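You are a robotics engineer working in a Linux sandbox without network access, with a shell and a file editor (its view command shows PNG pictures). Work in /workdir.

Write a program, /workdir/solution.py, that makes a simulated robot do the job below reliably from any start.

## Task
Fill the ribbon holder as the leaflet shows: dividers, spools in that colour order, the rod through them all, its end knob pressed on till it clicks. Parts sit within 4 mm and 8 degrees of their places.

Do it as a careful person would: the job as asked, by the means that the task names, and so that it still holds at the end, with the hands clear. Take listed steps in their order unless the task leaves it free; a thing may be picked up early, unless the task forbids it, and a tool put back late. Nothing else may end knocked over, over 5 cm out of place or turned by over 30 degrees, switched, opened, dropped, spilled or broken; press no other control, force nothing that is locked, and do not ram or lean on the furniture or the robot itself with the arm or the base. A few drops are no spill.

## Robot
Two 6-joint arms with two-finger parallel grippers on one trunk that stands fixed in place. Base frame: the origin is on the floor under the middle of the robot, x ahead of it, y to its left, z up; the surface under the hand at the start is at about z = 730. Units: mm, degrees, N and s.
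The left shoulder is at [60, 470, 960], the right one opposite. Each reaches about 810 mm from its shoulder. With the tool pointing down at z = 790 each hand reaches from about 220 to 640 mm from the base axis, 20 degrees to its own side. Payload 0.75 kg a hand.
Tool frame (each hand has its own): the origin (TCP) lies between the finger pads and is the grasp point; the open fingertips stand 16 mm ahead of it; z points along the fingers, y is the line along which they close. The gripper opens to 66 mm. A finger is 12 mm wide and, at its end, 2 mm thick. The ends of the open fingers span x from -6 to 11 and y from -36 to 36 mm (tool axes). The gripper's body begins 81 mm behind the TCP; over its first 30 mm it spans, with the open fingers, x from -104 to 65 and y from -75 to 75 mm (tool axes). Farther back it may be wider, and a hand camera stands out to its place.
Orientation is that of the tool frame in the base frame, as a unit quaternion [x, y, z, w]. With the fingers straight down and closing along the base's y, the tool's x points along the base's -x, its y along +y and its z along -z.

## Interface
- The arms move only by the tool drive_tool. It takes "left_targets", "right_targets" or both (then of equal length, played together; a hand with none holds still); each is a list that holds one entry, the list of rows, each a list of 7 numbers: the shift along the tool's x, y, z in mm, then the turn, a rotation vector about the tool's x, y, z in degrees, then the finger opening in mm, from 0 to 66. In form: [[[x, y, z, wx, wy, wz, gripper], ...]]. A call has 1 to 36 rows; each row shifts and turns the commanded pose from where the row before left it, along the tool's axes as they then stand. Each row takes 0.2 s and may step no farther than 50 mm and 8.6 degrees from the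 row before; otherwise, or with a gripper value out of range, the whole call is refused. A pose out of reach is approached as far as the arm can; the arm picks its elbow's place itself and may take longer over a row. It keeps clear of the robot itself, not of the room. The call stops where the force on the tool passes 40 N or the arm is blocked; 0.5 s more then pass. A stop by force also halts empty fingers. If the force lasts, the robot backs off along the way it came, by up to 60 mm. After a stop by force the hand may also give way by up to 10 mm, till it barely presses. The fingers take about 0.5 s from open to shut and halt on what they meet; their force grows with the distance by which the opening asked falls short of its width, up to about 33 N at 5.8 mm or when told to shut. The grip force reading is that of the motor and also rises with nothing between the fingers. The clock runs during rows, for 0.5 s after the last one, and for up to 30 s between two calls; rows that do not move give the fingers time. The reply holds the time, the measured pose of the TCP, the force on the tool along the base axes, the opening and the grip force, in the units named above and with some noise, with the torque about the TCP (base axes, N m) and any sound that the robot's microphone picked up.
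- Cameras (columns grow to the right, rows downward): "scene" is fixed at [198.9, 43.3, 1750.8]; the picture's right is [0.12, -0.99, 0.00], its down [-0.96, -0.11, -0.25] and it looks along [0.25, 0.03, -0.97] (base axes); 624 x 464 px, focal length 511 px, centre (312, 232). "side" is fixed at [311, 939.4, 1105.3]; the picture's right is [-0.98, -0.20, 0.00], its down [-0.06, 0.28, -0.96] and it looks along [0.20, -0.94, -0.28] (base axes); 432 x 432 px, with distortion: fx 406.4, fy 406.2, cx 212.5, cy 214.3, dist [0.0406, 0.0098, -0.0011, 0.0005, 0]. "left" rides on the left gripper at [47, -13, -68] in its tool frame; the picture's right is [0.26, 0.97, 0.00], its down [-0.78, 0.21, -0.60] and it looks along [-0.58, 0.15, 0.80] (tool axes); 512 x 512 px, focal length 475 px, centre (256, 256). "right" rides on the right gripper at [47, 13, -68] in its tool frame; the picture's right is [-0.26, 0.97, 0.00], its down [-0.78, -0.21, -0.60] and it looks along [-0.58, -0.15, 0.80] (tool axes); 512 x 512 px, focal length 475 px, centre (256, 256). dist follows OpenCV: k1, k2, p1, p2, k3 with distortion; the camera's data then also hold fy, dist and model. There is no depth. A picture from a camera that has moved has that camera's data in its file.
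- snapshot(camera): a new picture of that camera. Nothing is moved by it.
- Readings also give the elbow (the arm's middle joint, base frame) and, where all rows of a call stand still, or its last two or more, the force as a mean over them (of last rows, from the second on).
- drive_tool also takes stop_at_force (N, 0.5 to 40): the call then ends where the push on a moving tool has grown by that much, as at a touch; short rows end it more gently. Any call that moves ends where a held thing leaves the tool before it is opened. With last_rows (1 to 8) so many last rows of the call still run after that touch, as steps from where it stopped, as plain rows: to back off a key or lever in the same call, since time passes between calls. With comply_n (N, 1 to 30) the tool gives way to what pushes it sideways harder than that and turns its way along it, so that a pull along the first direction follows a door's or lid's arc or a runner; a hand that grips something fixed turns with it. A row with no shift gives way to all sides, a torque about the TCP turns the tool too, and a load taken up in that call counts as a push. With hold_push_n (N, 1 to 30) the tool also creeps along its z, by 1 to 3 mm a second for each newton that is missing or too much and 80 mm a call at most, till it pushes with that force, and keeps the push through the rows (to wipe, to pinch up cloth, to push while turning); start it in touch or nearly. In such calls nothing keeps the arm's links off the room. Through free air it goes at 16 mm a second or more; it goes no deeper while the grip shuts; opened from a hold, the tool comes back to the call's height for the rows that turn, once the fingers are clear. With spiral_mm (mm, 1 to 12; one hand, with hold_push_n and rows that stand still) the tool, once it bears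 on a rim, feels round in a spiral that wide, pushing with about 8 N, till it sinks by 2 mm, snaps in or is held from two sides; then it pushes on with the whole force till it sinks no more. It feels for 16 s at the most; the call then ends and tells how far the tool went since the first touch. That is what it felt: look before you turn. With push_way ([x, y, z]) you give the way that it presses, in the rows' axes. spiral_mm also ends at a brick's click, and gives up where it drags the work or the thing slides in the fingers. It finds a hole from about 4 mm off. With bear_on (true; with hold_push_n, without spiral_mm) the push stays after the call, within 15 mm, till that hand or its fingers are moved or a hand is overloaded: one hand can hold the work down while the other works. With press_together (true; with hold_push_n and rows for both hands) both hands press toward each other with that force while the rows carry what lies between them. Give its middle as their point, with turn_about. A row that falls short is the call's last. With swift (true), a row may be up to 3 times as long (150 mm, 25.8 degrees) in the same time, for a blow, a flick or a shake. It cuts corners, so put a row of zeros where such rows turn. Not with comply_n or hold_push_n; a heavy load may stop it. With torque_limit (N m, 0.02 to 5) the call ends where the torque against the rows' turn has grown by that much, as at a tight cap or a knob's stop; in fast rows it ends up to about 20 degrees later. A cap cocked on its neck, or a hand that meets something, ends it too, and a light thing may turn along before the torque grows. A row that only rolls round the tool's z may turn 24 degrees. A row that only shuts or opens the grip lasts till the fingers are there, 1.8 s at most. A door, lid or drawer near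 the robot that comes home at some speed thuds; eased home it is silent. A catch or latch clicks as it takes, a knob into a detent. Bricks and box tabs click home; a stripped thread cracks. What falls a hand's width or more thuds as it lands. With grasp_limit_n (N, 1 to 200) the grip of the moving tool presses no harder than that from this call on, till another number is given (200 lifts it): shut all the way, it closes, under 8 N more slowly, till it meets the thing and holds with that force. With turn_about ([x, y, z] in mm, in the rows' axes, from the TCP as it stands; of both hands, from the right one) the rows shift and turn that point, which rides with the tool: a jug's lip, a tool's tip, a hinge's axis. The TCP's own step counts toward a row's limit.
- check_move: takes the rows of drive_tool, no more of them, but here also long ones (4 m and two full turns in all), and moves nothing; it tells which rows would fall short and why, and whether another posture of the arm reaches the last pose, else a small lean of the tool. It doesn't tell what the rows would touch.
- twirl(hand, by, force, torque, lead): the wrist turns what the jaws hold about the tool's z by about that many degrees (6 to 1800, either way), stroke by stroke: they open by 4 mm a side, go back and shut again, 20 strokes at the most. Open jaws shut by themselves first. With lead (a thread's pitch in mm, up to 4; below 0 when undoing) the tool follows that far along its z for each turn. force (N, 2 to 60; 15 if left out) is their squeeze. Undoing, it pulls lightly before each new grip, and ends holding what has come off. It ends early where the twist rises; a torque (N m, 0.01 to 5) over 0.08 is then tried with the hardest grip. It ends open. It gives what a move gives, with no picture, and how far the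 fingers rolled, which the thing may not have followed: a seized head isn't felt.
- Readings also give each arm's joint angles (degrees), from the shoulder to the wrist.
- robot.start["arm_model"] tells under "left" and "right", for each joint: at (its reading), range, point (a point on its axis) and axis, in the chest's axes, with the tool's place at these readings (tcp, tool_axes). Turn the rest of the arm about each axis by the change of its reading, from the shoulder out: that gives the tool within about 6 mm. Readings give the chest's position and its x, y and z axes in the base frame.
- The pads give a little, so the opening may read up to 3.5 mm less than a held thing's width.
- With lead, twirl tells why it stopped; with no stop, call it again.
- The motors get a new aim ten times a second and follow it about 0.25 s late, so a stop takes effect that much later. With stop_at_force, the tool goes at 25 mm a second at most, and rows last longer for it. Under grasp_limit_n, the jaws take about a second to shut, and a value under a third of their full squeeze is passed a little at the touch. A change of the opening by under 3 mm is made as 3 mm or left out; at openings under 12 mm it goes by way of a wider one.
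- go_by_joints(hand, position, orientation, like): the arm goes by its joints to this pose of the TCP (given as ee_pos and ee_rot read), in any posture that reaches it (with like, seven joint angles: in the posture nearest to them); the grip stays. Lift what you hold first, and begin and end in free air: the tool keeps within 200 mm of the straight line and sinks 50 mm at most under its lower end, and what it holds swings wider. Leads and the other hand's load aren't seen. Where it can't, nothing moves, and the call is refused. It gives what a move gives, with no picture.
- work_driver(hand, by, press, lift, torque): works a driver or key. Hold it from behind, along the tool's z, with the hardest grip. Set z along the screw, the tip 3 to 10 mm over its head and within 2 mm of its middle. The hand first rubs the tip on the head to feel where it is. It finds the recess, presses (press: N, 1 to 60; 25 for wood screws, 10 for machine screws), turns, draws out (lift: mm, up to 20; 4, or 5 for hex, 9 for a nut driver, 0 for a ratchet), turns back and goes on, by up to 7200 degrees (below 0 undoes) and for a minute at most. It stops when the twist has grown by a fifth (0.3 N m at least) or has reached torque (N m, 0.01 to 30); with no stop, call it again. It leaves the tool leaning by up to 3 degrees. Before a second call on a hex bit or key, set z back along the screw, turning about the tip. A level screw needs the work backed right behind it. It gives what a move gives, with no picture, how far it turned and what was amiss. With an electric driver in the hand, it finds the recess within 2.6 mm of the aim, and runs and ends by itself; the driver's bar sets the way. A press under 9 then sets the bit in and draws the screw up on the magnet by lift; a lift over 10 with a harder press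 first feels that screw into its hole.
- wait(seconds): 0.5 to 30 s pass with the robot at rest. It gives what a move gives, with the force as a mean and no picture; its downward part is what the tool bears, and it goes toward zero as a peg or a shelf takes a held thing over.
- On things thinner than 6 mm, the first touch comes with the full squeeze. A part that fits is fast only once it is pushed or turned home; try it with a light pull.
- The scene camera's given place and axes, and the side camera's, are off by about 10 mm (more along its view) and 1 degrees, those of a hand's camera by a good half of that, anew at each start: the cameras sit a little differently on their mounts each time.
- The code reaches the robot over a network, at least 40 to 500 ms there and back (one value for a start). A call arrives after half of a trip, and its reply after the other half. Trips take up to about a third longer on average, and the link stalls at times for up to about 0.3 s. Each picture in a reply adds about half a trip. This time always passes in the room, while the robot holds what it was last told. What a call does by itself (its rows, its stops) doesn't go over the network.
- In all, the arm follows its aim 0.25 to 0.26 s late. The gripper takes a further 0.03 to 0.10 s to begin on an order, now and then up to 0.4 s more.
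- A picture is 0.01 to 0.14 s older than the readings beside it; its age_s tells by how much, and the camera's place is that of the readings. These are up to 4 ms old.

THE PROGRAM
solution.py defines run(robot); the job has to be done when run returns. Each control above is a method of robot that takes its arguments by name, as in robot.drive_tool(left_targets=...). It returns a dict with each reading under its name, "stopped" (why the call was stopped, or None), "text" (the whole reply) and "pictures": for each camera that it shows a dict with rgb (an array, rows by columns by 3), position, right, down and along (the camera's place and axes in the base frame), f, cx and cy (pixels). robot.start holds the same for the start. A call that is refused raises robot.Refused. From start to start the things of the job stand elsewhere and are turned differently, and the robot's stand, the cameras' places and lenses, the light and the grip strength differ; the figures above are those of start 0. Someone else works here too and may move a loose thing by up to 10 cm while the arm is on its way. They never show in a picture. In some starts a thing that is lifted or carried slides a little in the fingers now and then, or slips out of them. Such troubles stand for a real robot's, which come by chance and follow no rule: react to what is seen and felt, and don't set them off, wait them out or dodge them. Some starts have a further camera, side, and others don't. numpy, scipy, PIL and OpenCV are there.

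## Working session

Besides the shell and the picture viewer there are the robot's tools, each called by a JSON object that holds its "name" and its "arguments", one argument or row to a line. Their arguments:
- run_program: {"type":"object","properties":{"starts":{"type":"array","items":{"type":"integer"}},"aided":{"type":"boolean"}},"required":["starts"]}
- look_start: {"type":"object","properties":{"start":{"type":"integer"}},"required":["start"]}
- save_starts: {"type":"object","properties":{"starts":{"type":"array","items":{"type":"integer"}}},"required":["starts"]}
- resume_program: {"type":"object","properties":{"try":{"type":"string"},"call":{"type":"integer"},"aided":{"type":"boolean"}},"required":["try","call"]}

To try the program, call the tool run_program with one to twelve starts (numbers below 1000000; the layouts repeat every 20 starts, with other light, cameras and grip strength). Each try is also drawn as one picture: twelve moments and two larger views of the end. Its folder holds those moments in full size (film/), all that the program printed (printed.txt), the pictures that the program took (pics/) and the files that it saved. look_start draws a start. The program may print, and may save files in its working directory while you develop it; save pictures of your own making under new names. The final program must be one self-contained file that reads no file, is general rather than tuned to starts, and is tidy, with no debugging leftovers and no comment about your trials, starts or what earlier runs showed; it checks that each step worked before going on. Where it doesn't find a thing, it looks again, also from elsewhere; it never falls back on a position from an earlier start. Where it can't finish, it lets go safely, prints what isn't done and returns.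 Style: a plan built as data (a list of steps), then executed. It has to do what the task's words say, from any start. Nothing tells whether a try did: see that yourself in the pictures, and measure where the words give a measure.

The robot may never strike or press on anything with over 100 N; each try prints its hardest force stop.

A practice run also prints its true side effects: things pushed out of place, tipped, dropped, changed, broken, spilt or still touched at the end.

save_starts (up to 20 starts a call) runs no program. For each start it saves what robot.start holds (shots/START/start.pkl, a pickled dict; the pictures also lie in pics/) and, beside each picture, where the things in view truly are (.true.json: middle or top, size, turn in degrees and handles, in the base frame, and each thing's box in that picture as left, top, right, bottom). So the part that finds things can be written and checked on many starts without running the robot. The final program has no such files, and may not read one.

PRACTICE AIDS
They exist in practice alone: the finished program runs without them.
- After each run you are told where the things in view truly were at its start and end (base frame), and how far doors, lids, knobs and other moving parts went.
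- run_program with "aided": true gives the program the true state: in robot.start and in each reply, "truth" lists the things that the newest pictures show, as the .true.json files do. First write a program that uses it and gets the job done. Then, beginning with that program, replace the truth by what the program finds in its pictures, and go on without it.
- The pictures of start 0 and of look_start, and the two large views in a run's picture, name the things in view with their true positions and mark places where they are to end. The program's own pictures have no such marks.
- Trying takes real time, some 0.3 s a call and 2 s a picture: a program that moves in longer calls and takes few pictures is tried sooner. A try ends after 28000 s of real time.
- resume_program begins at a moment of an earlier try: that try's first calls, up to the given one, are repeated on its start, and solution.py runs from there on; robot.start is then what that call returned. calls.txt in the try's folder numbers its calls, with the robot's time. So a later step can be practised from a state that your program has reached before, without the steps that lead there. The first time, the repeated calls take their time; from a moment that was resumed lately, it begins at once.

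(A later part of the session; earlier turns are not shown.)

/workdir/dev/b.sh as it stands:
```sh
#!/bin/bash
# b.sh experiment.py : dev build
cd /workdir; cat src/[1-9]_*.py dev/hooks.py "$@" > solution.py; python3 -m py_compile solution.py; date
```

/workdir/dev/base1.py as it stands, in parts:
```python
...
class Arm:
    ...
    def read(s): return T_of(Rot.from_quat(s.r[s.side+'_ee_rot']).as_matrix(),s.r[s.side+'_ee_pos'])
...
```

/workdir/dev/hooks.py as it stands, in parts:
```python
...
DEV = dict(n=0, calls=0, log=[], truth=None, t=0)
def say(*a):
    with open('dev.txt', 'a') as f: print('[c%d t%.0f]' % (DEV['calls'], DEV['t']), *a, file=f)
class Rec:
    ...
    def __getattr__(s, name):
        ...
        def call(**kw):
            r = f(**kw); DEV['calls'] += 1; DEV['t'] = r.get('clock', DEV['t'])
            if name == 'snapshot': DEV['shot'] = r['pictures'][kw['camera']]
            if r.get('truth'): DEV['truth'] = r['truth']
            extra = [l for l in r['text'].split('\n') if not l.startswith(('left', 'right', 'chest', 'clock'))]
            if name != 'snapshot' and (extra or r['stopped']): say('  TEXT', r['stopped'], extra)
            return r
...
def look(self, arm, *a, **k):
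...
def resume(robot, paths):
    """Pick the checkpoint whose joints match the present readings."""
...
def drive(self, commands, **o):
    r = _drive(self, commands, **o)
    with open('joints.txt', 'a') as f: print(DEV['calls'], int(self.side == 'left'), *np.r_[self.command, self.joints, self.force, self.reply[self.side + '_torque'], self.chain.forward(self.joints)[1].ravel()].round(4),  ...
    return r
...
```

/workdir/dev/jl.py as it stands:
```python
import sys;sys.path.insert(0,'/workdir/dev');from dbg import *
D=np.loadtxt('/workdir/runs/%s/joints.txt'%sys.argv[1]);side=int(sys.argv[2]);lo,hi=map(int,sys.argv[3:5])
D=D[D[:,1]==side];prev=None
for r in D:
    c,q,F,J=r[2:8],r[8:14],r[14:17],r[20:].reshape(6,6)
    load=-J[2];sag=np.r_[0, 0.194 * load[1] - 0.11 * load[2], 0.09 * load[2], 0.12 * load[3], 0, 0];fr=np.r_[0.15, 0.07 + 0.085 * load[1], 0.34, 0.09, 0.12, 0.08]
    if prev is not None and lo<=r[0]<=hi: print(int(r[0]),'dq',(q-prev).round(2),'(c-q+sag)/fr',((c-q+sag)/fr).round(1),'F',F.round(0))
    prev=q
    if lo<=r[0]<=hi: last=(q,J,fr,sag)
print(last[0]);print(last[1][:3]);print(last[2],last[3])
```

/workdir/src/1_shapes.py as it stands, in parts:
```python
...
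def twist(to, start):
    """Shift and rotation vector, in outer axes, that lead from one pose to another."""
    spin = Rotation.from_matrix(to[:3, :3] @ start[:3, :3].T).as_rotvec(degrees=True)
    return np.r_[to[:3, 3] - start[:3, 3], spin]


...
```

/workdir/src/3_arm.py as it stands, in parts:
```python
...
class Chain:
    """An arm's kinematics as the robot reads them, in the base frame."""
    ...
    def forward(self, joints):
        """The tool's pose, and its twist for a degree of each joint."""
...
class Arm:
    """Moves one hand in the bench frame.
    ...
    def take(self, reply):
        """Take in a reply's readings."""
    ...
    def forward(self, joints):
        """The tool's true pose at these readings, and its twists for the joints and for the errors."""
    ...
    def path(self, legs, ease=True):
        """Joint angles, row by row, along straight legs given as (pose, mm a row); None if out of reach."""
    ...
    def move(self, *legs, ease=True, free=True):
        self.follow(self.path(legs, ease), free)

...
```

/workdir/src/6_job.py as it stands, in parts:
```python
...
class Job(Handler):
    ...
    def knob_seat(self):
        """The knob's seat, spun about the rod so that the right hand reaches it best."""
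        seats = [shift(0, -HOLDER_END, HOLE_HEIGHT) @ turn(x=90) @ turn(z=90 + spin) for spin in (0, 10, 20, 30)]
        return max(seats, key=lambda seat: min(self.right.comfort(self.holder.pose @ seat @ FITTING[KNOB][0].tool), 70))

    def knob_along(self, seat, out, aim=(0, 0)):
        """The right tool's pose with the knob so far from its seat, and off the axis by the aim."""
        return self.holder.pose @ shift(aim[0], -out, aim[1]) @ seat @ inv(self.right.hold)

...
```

```bash
cd /workdir; for s in 0 5 10 12; do echo == $s; grep -E "  before|KNOB" runs/021_start$s/dev.txt | cut -c1-150; done; grep -E "route knob" runs/021_start*/dev.txt | cut -c1-200; python3 dev/jl.py 021_start10 0 290 322 | cut -c1-150
```

```text
== 0
[c417 t644]   before [-0.4  1.  14.9 -0.4 -0.   0.3] rod [-1.3 -2.5 -0.2 -0.   0.2 -0.7]
[c418 t647]   KNOB [0. 0.] out 6.1 [-1.3 -2.8  4.2 -0.2  0.5  0.3] rod [ 0.2 -0.5  0.5  0.1  0.2 -0.1] [-8.1 -8.5  3.8]
== 5
[c400 t679]   before [ 0.5 -0.6 15.5 -0.2  0.1 -0.1] rod [-1.2 -1.9 -0.5  0.   0.1  0.2]
[c401 t682]   KNOB [0. 0.] out 7.0 [ 0.  -1.9  4.5 -0.3  0.1  0.2] rod [ 0.9  0.6  0.7 -0.  -0.1  0.6] [-7.1 -7.8  4. ]
== 10
[c300 t508]   before [ 1.9 -1.5 15.8  0.  -0.   0.2] rod [-0.5 -2.7 -0.7 -0.1 -0.4  0.8]
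[c301 t511]   KNOB [0. 0.] out 14.8 [-0.1 -7.5 11.7 -1.1  0.2 -0. ] rod [ 2.5  0.4  0.6 -0.  -0.1  1. ] [-4.9 -7.2  4.3]
[c307 t517]   before [ 2.3 -2.8 15.3  0.1 -0.1  0.1] rod [-0.1  1.5  0.3  0.2 -0.1  0.5]
[c308 t520]   KNOB [-0.2 -0.2] out 10.4 [-0.4 -6.7 11.  -0.9 -0.   0.3] rod [ 0.3  0.9 -0.   0.1 -0.2  0.4] [-5.9 -7.2  3.7]
[c314 t526]   before [ 1.1 -3.1 16.1 -0.2 -0.3  0.1] rod [-1.2  1.9 -0.1  0.1 -0.1  0.8]
[c315 t529]   KNOB [0.5 0. ] out 10.1 [-0.6 -6.8 11.  -0.8  0.1  0.4] rod [-0.2  1.   0.1  0.2 -0.2  0.7] [-5.3 -7.5  4.7]
[c321 t535]   before [ 0.8 -0.7 15.9 -0.1 -0.2  0.1] rod [-0.7  1.2 -0.3  0.3 -0.   0.9]
[c322 t538]   KNOB [-0.6  0.5] out 2.4 [ 0.4 -0.6  3.7 -0.4  0.1  0.4] rod [-0.5 -0.1  0.   0.3 -0.1  0.7] [-4.  -4.2  3.1]
== 12
[c436 t738]   before [ 0.6 -2.7 15.2  0.3 -0.7  0.1] rod [-0.9 -2.4  0.1  0.2 -0.2  0.3]
[c437 t740]   KNOB [0. 0.] out 13.2 [-4.7 -8.2  9.6 -0.5  0.5  0.2] rod [ 2.   1.3  0.9 -0.1 -0.4  0.8] [-5.7 -9.6  4.9]
[c443 t746]   before [-0.  -2.3 16.2 -0.1 -0.1 -0.1] rod [-0.2 -1.4  0.7 -0.   0.   0. ]
[c444 t748]   KNOB [-0.2 -0.2] out 12.8 [-5.8 -8.5 11.1 -0.8  0.5  0.2] rod [ 1.   0.4  0.5  0.2 -0.2 -0. ] [ -7.1 -11.3   6.2]
[c450 t754]   before [-0.5 -3.2 16.3  0.1  0.1  0.1] rod [ 0.2  0.2 -0.2  0.1 -0.2  0. ]
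[c451 t756]   KNOB [0.5 0. ] out 10.9 [-4.9 -7.3  9.7 -0.5  0.4  0.2] rod [-0.4  1.5 -1.   0.1 -0.   0.3] [ -6.9 -11.8   5.9]
[c457 t762]   before [-0.3 -2.4 15.   0.1 -0.2  0.2] rod [ 0.1  1.5 -0.7  0.2  0.1 -0.1]
[c458 t765]   KNOB [-0.6  0.5] out 9.6 [-4.2 -6.7  9.2 -0.5  0.2  0.4] rod [ 1.3  1.9 -0.7  0.3  0.1 -0. ] [ -8.  -10.5   5.4]
[c464 t770]   before [-3.5  1.9 15.7 -0.1  0.2 -0.2] rod [ 0.5  1.8 -0.7  0.3 -0.  -0.4]
[c465 t773]   KNOB [ 0.2 -1.1] out 8.8 [-6.1 -4.3  7.8 -0.3  0.4  0.1] rod [ 1.4  2.8  0.3  0.4 -0.1  0.3] [-7.1 -9.7  4.7]
[c471 t778]   before [-1.2 -2.9 14.  -0.2  0.1  0.3] rod [-0.   1.6  0.5  0.2 -0.3 -0.3]
[c472 t780]   KNOB [0.7 1.2] out 8.4 [-3.5 -6.8  8.9 -0.7  0.4  0.4] rod [-0.5  1.1 -0.1  0.2 -0.   0.1] [ -8.1 -10.2   5.8]
[c478 t786]   before [ 3.9 -2.3 13.6 -0.  -0.5  0.3] rod [-0.4  0.9 -0.2  0.4  0.1 -0.1]
[c479 t788]   KNOB [-1.6 -0.4] out 8.2 [-3.2 -5.6  8.2 -0.5  0.1  0.2] rod [ 1.2  0.9 -0.1 -0.  -0.1  0.1] [ -7.  -10.9   6.1]
[c485 t794]   before [-2.6 -4.6 14.9  1.3 -1.   0.4] rod [ 1.8  0.4 -0.6  0.1 -0.1 -0.8]
[c486 t796]   KNOB [ 1.7 -0.9] out 8.5 [-4.5 -7.2  8.3 -0.4 -0.  -0.1] rod [ 1.4  0.7 -0.2  0.1 -0.1 -0.6] [ -6.8 -10.3   5. ]
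[c492 t802]   before [-1.2  2.3 17.   0.3  0.  -0.6] rod [-1.2  0.9 -0.3  0.1  0.2  0.3]
[c493 t804]   KNOB [-0.7  2. ] out 0.7 [ 0.6 -1.2  2.2  0.1 -0.1  0. ] rod [-1.  -0.7  0.3  0.1 -0.1  0.5] [-7.7 -7.4  4.3]
[c560 t918]   before [ 0.9 -1.4 15.1  0.2 -2.6  0.2] rod [-0.9 -2.8 -0.6  0.3 -0.  -0.7]
[c561 t920]   KNOB [0. 0.] out 4.4 [-0.9 -1.3  4.2 -0.  -0.3  0. ] rod [ 0.6 -2.4 -1.   0.1  0.2 -0.3] [-7.1 -8.8  5.2]
runs/021_start0/dev.txt:[c380 t574] route knob right width 22 open 50 ease 58 tool [-145.1    6.9   18.3   30.4   25.5  -96.5] grip [ 5.4  0.  18.3  0.  35.   0. ] spot None
runs/021_start10/dev.txt:[c272 t448] route knob right width 22 open 50 ease 70 tool [-96.4 -34.1  18.3 -42.4  15.4 134.6] grip [ 5.4  0.  18.3  0.  35.   0. ] spot None
runs/021_start12/dev.txt:[c373 t611] route knob left width 22 open 50 ease 70 tool [-90.2 105.2  19.8   0.  -10.    0. ] grip [ -1.8   0.   19.8   0.  -10.    0. ] spot (array([-178., -175.,    0.,   
runs/021_start12/dev.txt:[c395 t647] route knob right width 22 open 50 ease 67 tool [-175.3 -177.2   18.3   12.2   33.5  -38.8] grip [ 5.4  0.  18.3  0.  35.   0. ] spot None
runs/021_start12/dev.txt:[c408 t679] route knob right width 22 open 50 ease 70 tool [-174.  -178.1   16.2   15.5   35.2  -48.4] grip [ 5.4  0.  18.3  0.  35.   0. ] spot None
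runs/021_start12/dev.txt:[c535 t871] route knob right width 22 open 50 ease 68 tool [-172.9 -177.8   18.3   12.2   33.5  -38.8] grip [ 5.4  0.  18.3  0.  35.   0. ] spot None
runs/021_start5/dev.txt:[c371 t617] route knob right width 22 open 50 ease 70 tool [ -60.9 -112.    18.3   48.3    8.5 -153.3] grip [ 5.4  0.  18.3  0.  35.   0. ] spot None
297 dq [ 1.08  0.22 -0.7   0.1  -0.66  1.01] (c-q+sag)/fr [ 1.7  0.9 -1.5  0.3 -0.7  1.6] F [-5. -2.  2.]
299 dq [ 0.63  0.07 -0.52  0.63 -0.39  0.21] (c-q+sag)/fr [ 1.6  1.3 -1.2  1.  -0.7  2.1] F [-4. -2.  4.]
301 dq [ 0.44  0.73 -1.46  0.43 -0.91  1.38] (c-q+sag)/fr [10.2  1.2 -1.3  6.7 -1.1 -1.6] F [-5. -7.  4.]
304 dq [-1.17 -0.16  0.76 -1.47  1.35 -1.09] (c-q+sag)/fr [-0.5 -1.1  0.6 -7.2  1.4  6.9] F [ 6.  2. -7.]
306 dq [ 0.51 -0.03 -0.7   0.03 -0.03  0.93] (c-q+sag)/fr [ 2.5 -0.5  0.2  5.3 -3.5 -4.5] F [-2. -1. -2.]
308 dq [ 0.62  0.69 -0.88  1.23 -1.06  0.01] (c-q+sag)/fr [ 9.7  1.1 -1.6  1.5 -2.   8.1] F [-6. -7.  4.]
311 dq [-1.1  -0.7   1.5  -1.45  1.12 -0.56] (c-q+sag)/fr [-0.5 -1.2  1.6  1.1 -0.5 -0.9] F [ 5.  3. -6.]
313 dq [ 0.54 -0.06  0.16  1.68 -0.58 -0.57] (c-q+sag)/fr [ 2.4 -1.   1.2  0.5 -1.8  0. ] F [ 6.  2. -5.]
315 dq [ 0.78  0.47 -1.16  0.4  -1.22  0.78] (c-q+sag)/fr [ 9.4  1.1 -1.9  2.7 -1.6  9.2] F [-5. -8.  5.]
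318 dq [-0.88 -1.09  2.29 -0.52  0.71 -1.2 ] (c-q+sag)/fr [-1.7 -0.8 -0.1 -4.8  4.   5.7] F [ 4.  2. -5.]
320 dq [ 0.46  0.32 -0.7   0.52 -0.06  0.5 ] (c-q+sag)/fr [ 1.3  1.1 -1.5 -1.7  2.2  4.1] F [-5. -3.  3.]
322 dq [ 1.68  0.54 -1.4   0.87 -1.27  0.92] (c-q+sag)/fr [ 2.1  1.2 -2.  -3.8  1.4  9. ] F [-4. -4.  3.]
[  25.49   44.3   101.4    89.84   50.12 -142.62]
[[-6.12 -2.85 -5.58  1.99 -2.33  0.  ]
 [ 6.62 -1.36 -2.66  0.96  1.37 -0.  ]
 [ 0.   -8.61 -4.2   1.51  2.21 -0.  ]]
[0.15 0.8  0.34 0.09 0.12 0.08] [ 0.    1.21  0.38 -0.18  0.    0.  ]
```

```bash
cd /workdir; python3 - <<'EOF'
p='/workdir/dev/hooks.py';s=open(p).read()
s=s.replace("if not l.startswith(('left', 'right', 'chest', 'clock'))]","if not l.startswith(('left', 'right', 'chest', 'clock', 'stops so far'))]")
s+='''
_follow = Arm.follow
def follow(self, path, free=True):
    q0 = self.joints
    try: return _follow(self, path, free)
    finally:
        if path is not None:
            ways = np.zeros(6)
            for a, b in zip(path, path[1:]): ways = np.clip(ways + (b - a) / 0.08, -1, 1)
            with open('moves.txt', 'a') as f: print(DEV['calls'], int(self.side == 'left'), int(free), int(bool(self.held)), len(path), *np.r_[q0, path[-1], ways, self.command, self.joints, self.chain.forward(self.joints)[1].ravel()].round(4), file=f)
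Arm.follow = follow
'''
open(p,'w').write(s)
EOF
cat > dev/e13.py <<'EOF'

def run(robot):
    robot = Rec(robot)
    job = resume(robot, ['021_start12/cp_both.pkl', '021_start10/cp_both.pkl', '021_start0/cp_both.pkl']); DEV['keep'] = 1
    R = job.right; seat = job.knob_seat(); rng = np.random.default_rng(0)
    def show(tag, target):
        raw = np.array(R.reply['right_joint angles'])[Chain.REAL]
        say(tag, 'miss', twist(R.tool, target), 'c-q', (100 * (R.command - R.joints)).round(), 'raw-q', (100 * (raw - R.joints)).round())
    job.look(R)
    for k in range(10):
        target = job.knob_along(seat, (40, 30, 25, 20)[k % 4], rng.normal(0, 1, 2))
        R.move((target, 3), free=False); show('move', target)
        R.take(robot.wait(seconds=0.5)); show('wait', target)
        R.drive([R.command] * 2); show('again', target)
        R.take(robot.go_by_joints(hand='right', position=R.aim[:3, 3].tolist(), like=np.insert(R.command, 2, 0).tolist(), orientation=Rotation.from_matrix(R.aim[:3, :3]).as_quat().tolist())); show('joints', target)
EOF
dev/b.sh dev/e13.py; grep -E "CHECKPOINT both" runs/021_start*/dev.txt
```

```text
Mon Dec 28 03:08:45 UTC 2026
runs/021_start0/dev.txt:[c411 t640] CHECKPOINT both
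runs/021_start10/dev.txt:[c294 t502] CHECKPOINT both
runs/021_start12/dev.txt:[c430 t733] CHECKPOINT both
runs/021_start12/dev.txt:[c554 t913] CHECKPOINT both
runs/021_start5/dev.txt:[c394 t674] CHECKPOINT both
```

{"name": "resume_program", "arguments": {
  "try": "021_start10",
  "call": 294,
  "aided": true
}}

```text
start 10: the program ran to its end; ended at 555 s after 41 calls; force stops 0; side effects: ribbon rod is still touched; ribbon knob is still touched; picture: runs/022_start10/film.png
truly, at the start (base frame, mm): ribbon spool middle [330.0, -175.0, 765.0], turned 0.0 degrees; ribbon spool middle [330.0, -331.0, 765.0], turned 0.0 degrees; ribbon spool middle [330.0, -279.0, 765.0], turned 0.0 degrees; ribbon spool middle [330.0, -123.0, 765.0], turned 0.0 degrees; ribbon spool middle [330.0, -227.0, 765.0], turned 0.0 degrees; divider middle [480.0, -218.0, 759.0], turned -90.0 degrees; divider middle [480.0, -258.0, 759.0], turned -90.0 degrees; divider middle [480.0, -298.0, 759.0], turned -90.0 degrees; divider middle [480.0, -338.0, 759.0], turned -90.0 degrees; spool rod middle [310.0, 174.0, 757.0], turned -179.0 degrees; end knob middle [348.0, -66.0, 748.0], turned 163.0 degrees; ribbon holder middle [440.0, -28.0, 767.0], turned -90.0 degrees; ribbon work board middle [400.0, -28.0, 744.0], turned -90.0 degrees; ribbon holder leaflet middle [717.0, 8.0, 863.0], turned -86.0 degrees
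truly, at the end (base frame, mm): ribbon spool middle [443.0, 27.0, 775.0], turned 0.0 degrees; ribbon spool middle [443.0, 0.0, 775.0], turned 0.0 degrees; ribbon spool middle [437.0, -30.0, 775.0], turned 0.0 degrees; ribbon spool middle [439.0, -56.0, 775.0], turned 0.0 degrees; ribbon spool middle [440.0, -85.0, 775.0], turned 0.0 degrees; divider middle [440.0, 14.0, 769.0], turned -90.0 degrees; divider middle [439.0, -15.0, 769.0], turned -91.0 degrees; divider middle [439.0, -43.0, 769.0], turned -91.0 degrees; divider middle [440.0, -70.0, 769.0], turned -91.0 degrees; spool rod middle [440.0, -25.0, 776.0], turned 101.0 degrees; end knob middle [441.0, -141.0, 776.0], turned -168.0 degrees; ribbon holder middle [440.0, -28.0, 767.0], turned -91.0 degrees; ribbon work board middle [400.0, -28.0, 744.0], turned -90.0 degrees; ribbon holder leaflet middle [717.0, 8.0, 863.0], turned -86.0 degrees; leaf pane middle [502.0, 446.0, 739.0], turned 144.0 degrees; leaf pane middle [621.0, 462.0, 740.0], turned 86.0 degrees
```

```bash
cd /workdir; cut -c1-200 runs/022_start10/dev.txt
```

```text
[c294 t502] RESUMED 021_start10/cp_both.pkl
[c295 t502]   look r n341 sup0.90 dtool [ 0.6  1.7 -0.7  0.1 -0.   0. ] board:233/0.87 holder:87/0.94 purple:21/1.00 HELD 40/0.93 [-0.  -0.1  0.   0.2 -0.   0. ]
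[c296 t505] move miss [-0.5 -0.3 -1.  -0.1 -0.1  0. ] c-q [ -17. -195.  -12.   -4.   24.   23.] raw-q [ -1.  -6.  -8. -15.   2.   7.]
[c297 t506] wait miss [-0.5 -0.3 -0.8 -0.1 -0.1  0. ] c-q [ -16. -192.  -14.   -2.   23.   21.] raw-q [  0.  -3.   0. -13.   1.   5.]
[c298 t507] again miss [-0.5 -0.4 -0.6 -0.1 -0.1  0. ] c-q [ -14. -188.  -16.    1.   23.   19.] raw-q [  2.  -9.  -2. -11.   1.   2.]
[c299 t508] joints miss [-0.6 -0.4 -0.5 -0.1 -0.1  0.1] c-q [ -14. -188.  -10.   19.   18.    6.] raw-q [ 2. -9.  5.  8. -4. -0.]
[c300 t510] move miss [ 0.8 -0.3  0.7  0.  -0.2 -0.3] c-q [ 17. -25. -85. -10.   7.  33.] raw-q [ -4.   5. -15. -15.   4.  22.]
[c301 t511] wait miss [ 1.  -0.2  0.7  0.  -0.2 -0.3] c-q [ 17. -28. -79.  -8.   7.  28.] raw-q [ -4.   3. -19. -13.   4.  18.]
[c302 t512] again miss [ 1.2 -0.1  0.7  0.  -0.3 -0.2] c-q [ 18. -32. -67.   7.   1.  28.] raw-q [-3.  8. -7.  2. -1. 18.]
[c303 t513] joints miss [ 1.3 -0.1  0.7  0.  -0.3 -0.2] c-q [ 19. -33. -64.   8.   1.  26.] raw-q [-3.  7. -4.  3. -2. 16.]
[c304 t515] move miss [ 1.4 -0.1  0.6  0.  -0.3 -0.2] c-q [ 20. -35. -62.  11.   0.  24.] raw-q [-3.  0. -0.  9. -5.  2.]
[c305 t516] wait miss [ 1.5  0.   0.5  0.  -0.3 -0.2] c-q [ 19. -38. -58.  11.   1.  23.] raw-q [-3. -2.  3.  9. -4.  1.]
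[c306 t517] again miss [ 1.7  0.1  0.5  0.  -0.3 -0.2] c-q [ 19. -40. -52.  13.   1.  19.] raw-q [-4.  5. -1. 11. -4. -3.]
[c307 t518] joints miss [ 1.7  0.2  0.4  0.  -0.3 -0.2] c-q [ 17. -42. -51.  12.   1.  19.] raw-q [ 5.  3.  1. 10. -4. -2.]
[c308 t520] move miss [ 0.9 -0.5  0.1  0.  -0.2 -0.2] c-q [ 22. -39. -75. -17.  -1.  44.] raw-q [-4. -1. -1.  3.  1.  1.]
[c309 t521] wait miss [ 1.1 -0.4  0.2  0.  -0.2 -0.2] c-q [ 22. -39. -70. -14.  -1.  38.] raw-q [-4. -2.  4.  7. -9. -5.]
[c310 t522] again miss [ 1.3 -0.3  0.2  0.  -0.2 -0.2] c-q [ 21. -42. -64. -11.  -1.  34.] raw-q [-4. -4.  0.  9. -9. -9.]
[c311 t523] joints miss [ 1.3 -0.2  0.1  0.  -0.4 -0.2] c-q [ 18. -39. -75. -34.  10.  60.] raw-q [ -8.  -1. -10. -14.   2.  17.]
[c312 t525] move miss [ 0.2  0.5 -1.1  0.  -0.1 -0.2] c-q [ -24. -204.   -6.  -39.   31.   24.] raw-q [ -3.   5.  -5. -11.   2.  18.]
[c313 t527] wait miss [ 0.4 -0.2 -0.5  0.1 -0.1 -0.4] c-q [ -13. -195.  -19.  -52.   23.   38.] raw-q [ -1.   4. -19. -24.   4.  32.]
[c314 t528] again miss [ 0.3 -0.2 -0.3  0.1 -0.1 -0.4] c-q [ -14. -191.  -22.  -52.   23.   37.] raw-q [ -2.   8. -22. -24.   4.  31.]
[c315 t529] joints miss [ 0.3 -0.2 -0.   0.1  0.  -0.2] c-q [ -12. -191.   -8.  -20.   14.    7.] raw-q [ 0. -3.  2.  8. -5.  2.]
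[c316 t531] move miss [ 0.5 -0.1  0.7 -0.2 -0.  -0.1] c-q [ 11. -21. -69.  44.  14. -24.] raw-q [  3.  -0.  -9. -11.  -4.  10.]
[c317 t532] wait miss [ 0.7  0.   0.7 -0.2 -0.  -0.1] c-q [ 11. -23. -64.  46.  14. -28.] raw-q [ 3. -2. -3. -9. -4.  5.]
[c318 t533] again miss [ 0.8  0.   0.6 -0.2 -0.  -0.1] c-q [ 11. -26. -61.  47.  14. -28.] raw-q [ 3.  5. -0. -8. -5.  5.]
[c319 t534] joints miss [ 0.9  0.2  0.4 -0.2 -0.  -0.1] c-q [  9. -31. -56.  45.  15. -29.] raw-q [ 1.  0. -5.  0. -4. -6.]
[c320 t535] move miss [ 0.6 -0.3 -0.7 -0.2 -0.2 -0. ] c-q [ 17. -46. -21.  32.   6.   1.] raw-q [ 5. -3.  0. -2. -3. -5.]
[c321 t537] wait miss [ 0.6 -0.3 -0.9 -0.2 -0.2 -0. ] c-q [ 17. -49. -20.  30.   6.   4.] raw-q [  5.  -6.   1.  -4. -13.  -2.]
[c322 t538] again miss [ 0.6 -0.3 -1.  -0.2 -0.2 -0. ] c-q [ 17. -50. -20.  29.   6.   5.] raw-q [  5.  -8.   2.  -5. -13.  -0.]
[c323 t539] joints miss [ 0.5 -0.3 -1.1 -0.2 -0.2 -0. ] c-q [ 16. -51. -22.  27.   7.   8.] raw-q [  4.  -8.  -0.   3. -13.   3.]
[c324 t540] move miss [ 1.  -0.7  0.5 -0.  -0.3  0. ] c-q [ 26. -32. -66.  36.  -7.  22.] raw-q [-4.  3. -4. -5.  5.  8.]
[c325 t541] wait miss [ 1.1 -0.4  0.5 -0.1 -0.3  0.1] c-q [ 22. -34. -57.  46.  -4.  16.] raw-q [ 2.  1. -6.  4. -3.  2.]
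[c326 t543] again miss [ 1.3 -0.3  0.5 -0.  -0.3  0. ] c-q [ 22. -37. -55.  39.  -5.  13.] raw-q [ 2.  8. -3. -3. -4. -0.]
[c327 t544] joints miss [ 1.4 -0.2  0.5 -0.  -0.3  0. ] c-q [ 22. -38. -51.  40.  -5.  11.] raw-q [  2.   7. -10.  -2.  -3.  -3.]
[c328 t546] move miss [ 0.   0.4  0.   0.  -0.3 -0.2] c-q [ -25. -183.  -21.  -41.   34.   42.] raw-q [ -2.   9. -21. -14.   5.  10.]
[c329 t547] wait miss [-0.1  0.4  0.2  0.  -0.3 -0.2] c-q [ -25. -179.  -24.  -41.   35.   41.] raw-q [ -3.  13. -14. -13.   5.   9.]
[c330 t548] again miss [-0.2  0.3  0.4  0.  -0.4 -0. ] c-q [ -23. -177.  -22.  -28.   29.   45.] raw-q [ -1.   5. -12. -10.   9.  13.]
[c331 t549] joints miss [-0.2  0.3  0.5  0.  -0.4 -0. ] c-q [ -23. -175.  -22.  -27.   29.   44.] raw-q [ -1.   7. -13. -10.   9.  12.]
[c332 t551] move miss [-0.  -0.1  0.8 -0.1 -0.4  0. ] c-q [  9. -16. -87.  18.  13.  38.] raw-q [-4.  2. -7. -9. 11.  9.]
[c333 t552] wait miss [ 0.5  0.1  0.9 -0.1 -0.2 -0.2] c-q [  9. -20. -81.   5.  13.  12.] raw-q [ -3.   7. -11. -21.  10.  13.]
[c334 t554] again miss [ 0.8 -0.1  0.8 -0.1 -0.2 -0.1] c-q [ 15. -26. -69.  22.   5.  14.] raw-q [ 2.  1. -9. -4.  3. 15.]
[c335 t554] joints miss [ 0.6  0.2  0.2 -0.1 -0.1 -0.2] c-q [  8. -31. -68.  17.  14.  -0.] raw-q [-5.  6. -8.  1. 12.  1.]
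```

```bash
cd /workdir; for d in runs/02[01]_* runs/01[5-9]_*; do echo $d $(grep -h "  gap" $d/dev.txt | awk '{print $4"/"$5}' | tail -4); done; grep -E "PRESS|PULL|slide|push" runs/019_start3/dev.txt | cut -c1-200 | head -40; for s in 0 5 10 12; do grep PECK runs/021_start$s/dev.txt | cut -c1-110; done
```

```text
runs/020_start0 2.8/33.0 17.1/32.8 17.4/33.3 17.4/32.7
runs/020_start1 2.6/32.9 2.6/33.1 2.6/32.7 17.5/32.1
runs/020_start10 17.3/32.8 17.3/33.0 17.4/32.2 20.3/32.8
runs/020_start12 17.4/33.1 17.4/32.9 17.4/33.1 17.4/33.1
runs/020_start14 2.9/24.8 3.1/25.2 2.9/24.6 3.1/25.2
runs/020_start16 2.9/33.0 17.2/32.5 17.4/33.5 17.2/33.4
runs/020_start5 2.8/32.7 17.5/33.1 17.2/33.3 17.2/33.7
runs/020_start6 2.9/28.8 2.9/28.8 2.9/28.6 2.9/29.5
runs/021_start0 17.4/33.6 20.4/33.1 20.4/33.2 20.4/32.7
runs/021_start10 17.3/33.0 20.3/32.8 20.3/33.1 20.3/32.8
runs/021_start12 21.0/32.6 20.4/32.6 20.7/32.8 20.4/33.3
runs/021_start5 17.2/32.5 20.2/32.4 20.5/32.3 20.5/33.4
runs/015_start0 2.8/33.0 2.8/32.8 2.8/32.9 2.8/32.6
runs/015_start10 2.9/32.8 2.9/32.4 2.9/33.0 17.4/33.2
runs/015_start3 17.4/31.0 17.4/31.5 17.4/30.6 17.4/30.8
runs/015_start4 17.2/33.3 17.2/33.2 17.5/32.9 17.2/33.0
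runs/016_start3 20.3/30.6
runs/017_start3 20.8/31.3
runs/018_start3 20.8/31.2 20.3/31.2
runs/019_start3
[c343 t500] PRESS 5 [ 3.3 -5.3  0.  -1.3  0.2] L [ 2.5  1.2  1.2 -0.1 -0.3 -0.1] [-0.3  5.4 -0.3] [ 1.6 -1.5 -0.9  0.7 -0.3  0.3] R [ 2.2 -1.   1.4  0.  -0.4 -0. ] [ 1.  -6.7 -3.1] [ 1.6 -1.4 -0.8  0.
[c345 t502] PRESS 10 [ 2.  -4.9  0.7 -1.2  0.2] L [ 5.2  0.5  3.6 -0.1 -0.6 -0.2] [ 1.6  9.3 -3. ] [ 3.1 -1.9 -1.   1.6 -0.7  0.1] R [ 3.4 -2.   2.1  0.  -0.3 -0.1] [ -2.9 -10.8  -3.7] [ 3.2 -1.7 -1.2
[c347 t504] PRESS 14 [ 2.7 -4.1  2.1 -1.   0.1] L [ 7.   0.8  4.6 -0.3 -1.   0.1] [-0.6 15.5 -3.9] [ 4.3 -2.  -1.6  1.8 -0.4  0.2] R [ 5.6 -1.4  3.4  0.1 -0.5 -0.3] [ -1.4 -15.9  -4.2] [ 4.4 -1.9 -1.2
[c349 t507] PRESS 18 [ 2.2 -4.4  3.7 -1.3 -0. ] L [ 9.6 -0.   7.1 -0.6 -1.4  0.1] [-1.5 19.7 -3.6] [ 5.5 -2.2 -1.8  2.2 -0.5  0.4] R [ 7.6 -2.   4.8  0.4 -0.8 -0.1] [ -2.4 -19.5  -3.2] [ 5.8 -2.2 -1.4
[c351 t509] PRESS 22 [ 2.9 -3.3  5.6 -0.6 -0.2] L [12.3 -1.3  9.6 -0.8 -1.9  0.1] [ 2.  20.3 -6. ] [ 6.6 -2.4 -1.9  2.7 -0.6  0.3] R [10.1 -1.2  6.7  0.7 -0.8 -0.4] [  0.1 -21.7  -6. ] [ 7.  -2.4 -1.3
[c353 t511] PRESS 25 [ 1.1 -1.7  6.9 -1.3 -0.7] L [14.  -3.2 11.  -1.2 -2.1  0.2] [ 4.3 -3.5  0.1] [ 7.5 -2.7 -1.9  2.7 -0.6  0.4] R [10.7  0.   7.7  0.8 -1.3 -0.3] [ 0.3  0.7 -1.1] [ 7.7 -2.5 -1.5  1
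[c357 t515] PRESS 28 [ 2.5 -0.9  9.3 -1.6 -0.4] L [14.8 -5.4 13.2 -1.5 -2.5 -0.2] [ 3.3 -1.4 -0.5] [ 8.2 -2.8 -2.1  2.8 -0.6  1. ] R [12.4  1.6 10.2  1.1 -1.7 -0.2] [ 1.2  1.2 -1.8] [ 8.6 -2.7 -1.4  1
[c361 t519] PRESS 31 [ 0.2 -3.4 10.  -4.3 -0.4] L [16.2 -6.6 15.8 -1.4 -2.9 -0.6] [-0.2 -0.3 -1.4] [ 8.9 -3.  -1.9  3.5 -1.1  0.9] R [12.1  1.3 10.9  1.1 -1.8 -0.1] [-1.1  0.2 -0.5] [ 9.4 -2.7 -1.8  1
[c365 t522] PRESS 34 [ 3.1 -4.1 12.3 -4.7 -0.8] L [19.5 -7.6 18.4 -1.8 -3.5 -0.7] [ 2.9 -2.4 -0.4] [ 9.9 -3.1 -2.   3.6 -1.   1.4] R [15.6  0.4 13.2  1.2 -2.2 -0.3] [ 2.2  1.  -1.2] [10.5 -2.7 -1.8  2
[c369 t526] PRESS 15 [-5.5 -1.1  9.8 -5.3 -0.3] L [13.1 -5.8 13.3 -1.2 -2.5 -0.3] [ 6.8  9.8 -2.6] [ 4.4 -1.8 -0.5  1.8 -0.2  0.6] R [10.7  1.9 10.8  0.8 -2.   0.2] [  3.7 -11.8  -3.6] [ 4.7 -1.7 -0.3
[c371 t529] PRESS 0 [-10.8   0.9   4.5  -3.6   0.3] L [ 1.8 -3.9  5.5 -0.7 -0.7 -0. ] [ 3.1 -3.4 -1.4] [-0.2 -0.8 -0.2 -0.2  0.2  0.1] R [ 0.9  4.3  5.6  0.2 -0.8  0.8] [ 0.8  2.3 -1.3] [-0.3 -1.   0.
[c373 t531] PRESS -4 [-12.5   0.1   3.7  -3.8   0.4] L [ 0.8 -3.9  4.4 -0.6 -0.4  0.1] [-0.3 -4.1 -0.1] [-1.3 -0.7  0.3 -0.6  0.3 -0. ] R [-0.8  3.3  4.7  0.2 -0.7  0.6] [1.  5.1 0.1] [-1.5 -0.6  0.1 
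[c375 t533] PRESS -7 [  0.  -17.8   0.7  -6.    0.8] L [ 7.6 12.8  0.2  0.5 -0.1  0.8] [ 0.7 -2.1  3.7] [-0.4 -0.5  0.1 -0.1 -0.   0.4] R [ 12.4 -13.6   1.9  -0.1  -0.4  -1.6] [0.6 0.3 3. ] [-0.1 -0.6
[c377 t536] PRESS 0 [ -6.6 -17.3  -0.1  -1.7   1.2] L [0.9 4.2 0.4 0.3 0.3 0.6] [-2.9  1.2 -1.2] [ 0.4 -1.  -0.8  0.5 -0.2 -0.6] R [ 1.8 -0.7  1.2  0.  -0.2 -0.2] [-0.5 -0.6 -1.1] [ 0.1 -1.2 -0.3  0.3
[c42 t71]   PECK (0, 0) [-0.3  0.7 -0.1 -0.1  0.  -0. ] [-3.6  0.5  6.9]
[c45 t74]   PECK (0, 0) [ 0.5  0.4 -3.1 -0.2 -0.   0.1] [ 0.  -0.3  2.5]
[c88 t139]   PECK (0, 0) [ 0.6  0.1 -4.1 -0.  -0.1 -0. ] [ 1.2 -1.1  3.5]
[c131 t205]   PECK (0, 0) [-0.5 -0.5 -2.9  0.3  0.2 -0.1] [ 0.5 -0.9  2.8]
[c171 t270]   PECK (0, 0) [-1.3  1.1 -5.7  0.3  0.3  0.2] [-4.9  3.6  2.5]
[c46 t79]   PECK (0, 0) [-0.3  0.6 -3.9 -0.1  0.1  0.2] [ 1.  -1.1  1.7]
[c84 t147]   PECK (0, 0) [-0.8  0.4 -4.4  0.1  0.1 -0.2] [ 1.6 -2.1  2.3]
[c123 t215]   PECK (0, 0) [-0.1  0.2 -2.8 -0.   0.  -0.1] [ 1.1 -0.7  1.9]
[c162 t284]   PECK (0, 0) [-2.4 -0.8 -0.2  0.1  0.1 -0.3] [-6.   5.3  8.3]
[c165 t288]   PECK (0, 0) [ 0.8  1.2 -3.5 -0.3 -0.2  0.1] [ 1.4 -1.5  3.6]
[c23 t45]   PECK (0, 0) [-0.6 -0.1 -3.4  0.   0.2  0.1] [-1.7 -0.4  2.2]
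[c42 t78]   PECK (0, 0) [ 1.  -0.3 -1.7  0.1 -0.1  0. ] [0.  0.9 2.4]
[c62 t112]   PECK (0, 0) [ 0.1 -0.5 -2.5 -0.   0.1  0.2] [-1.8 -1.3  3.4]
[c82 t146]   PECK (0, 0) [-0.  -0.  -2.2 -0.  -0.1 -0.1] [0.7 1.8 3. ]
[c48 t93]   PECK (0, 0) [-0.2  0.1 -3.1  0.1 -0.  -0.1] [ 0.4 -0.9  3.5]
[c90 t172]   PECK (0, 0) [ 0.1  0.1 -2.   0.1 -0.1 -0.1] [-1.5  1.2  4.4]
[c132 t249]   PECK (0, 0) [ 0.8 -0.6 -2.3 -0.2 -0.3 -0.1] [ 0.4 -1.   2.3]
[c174 t327]   PECK (0, 0) [-0.6 -0.5 -2.8 -0.1  0.   0. ] [ 0.7 -0.5  2.2]
```

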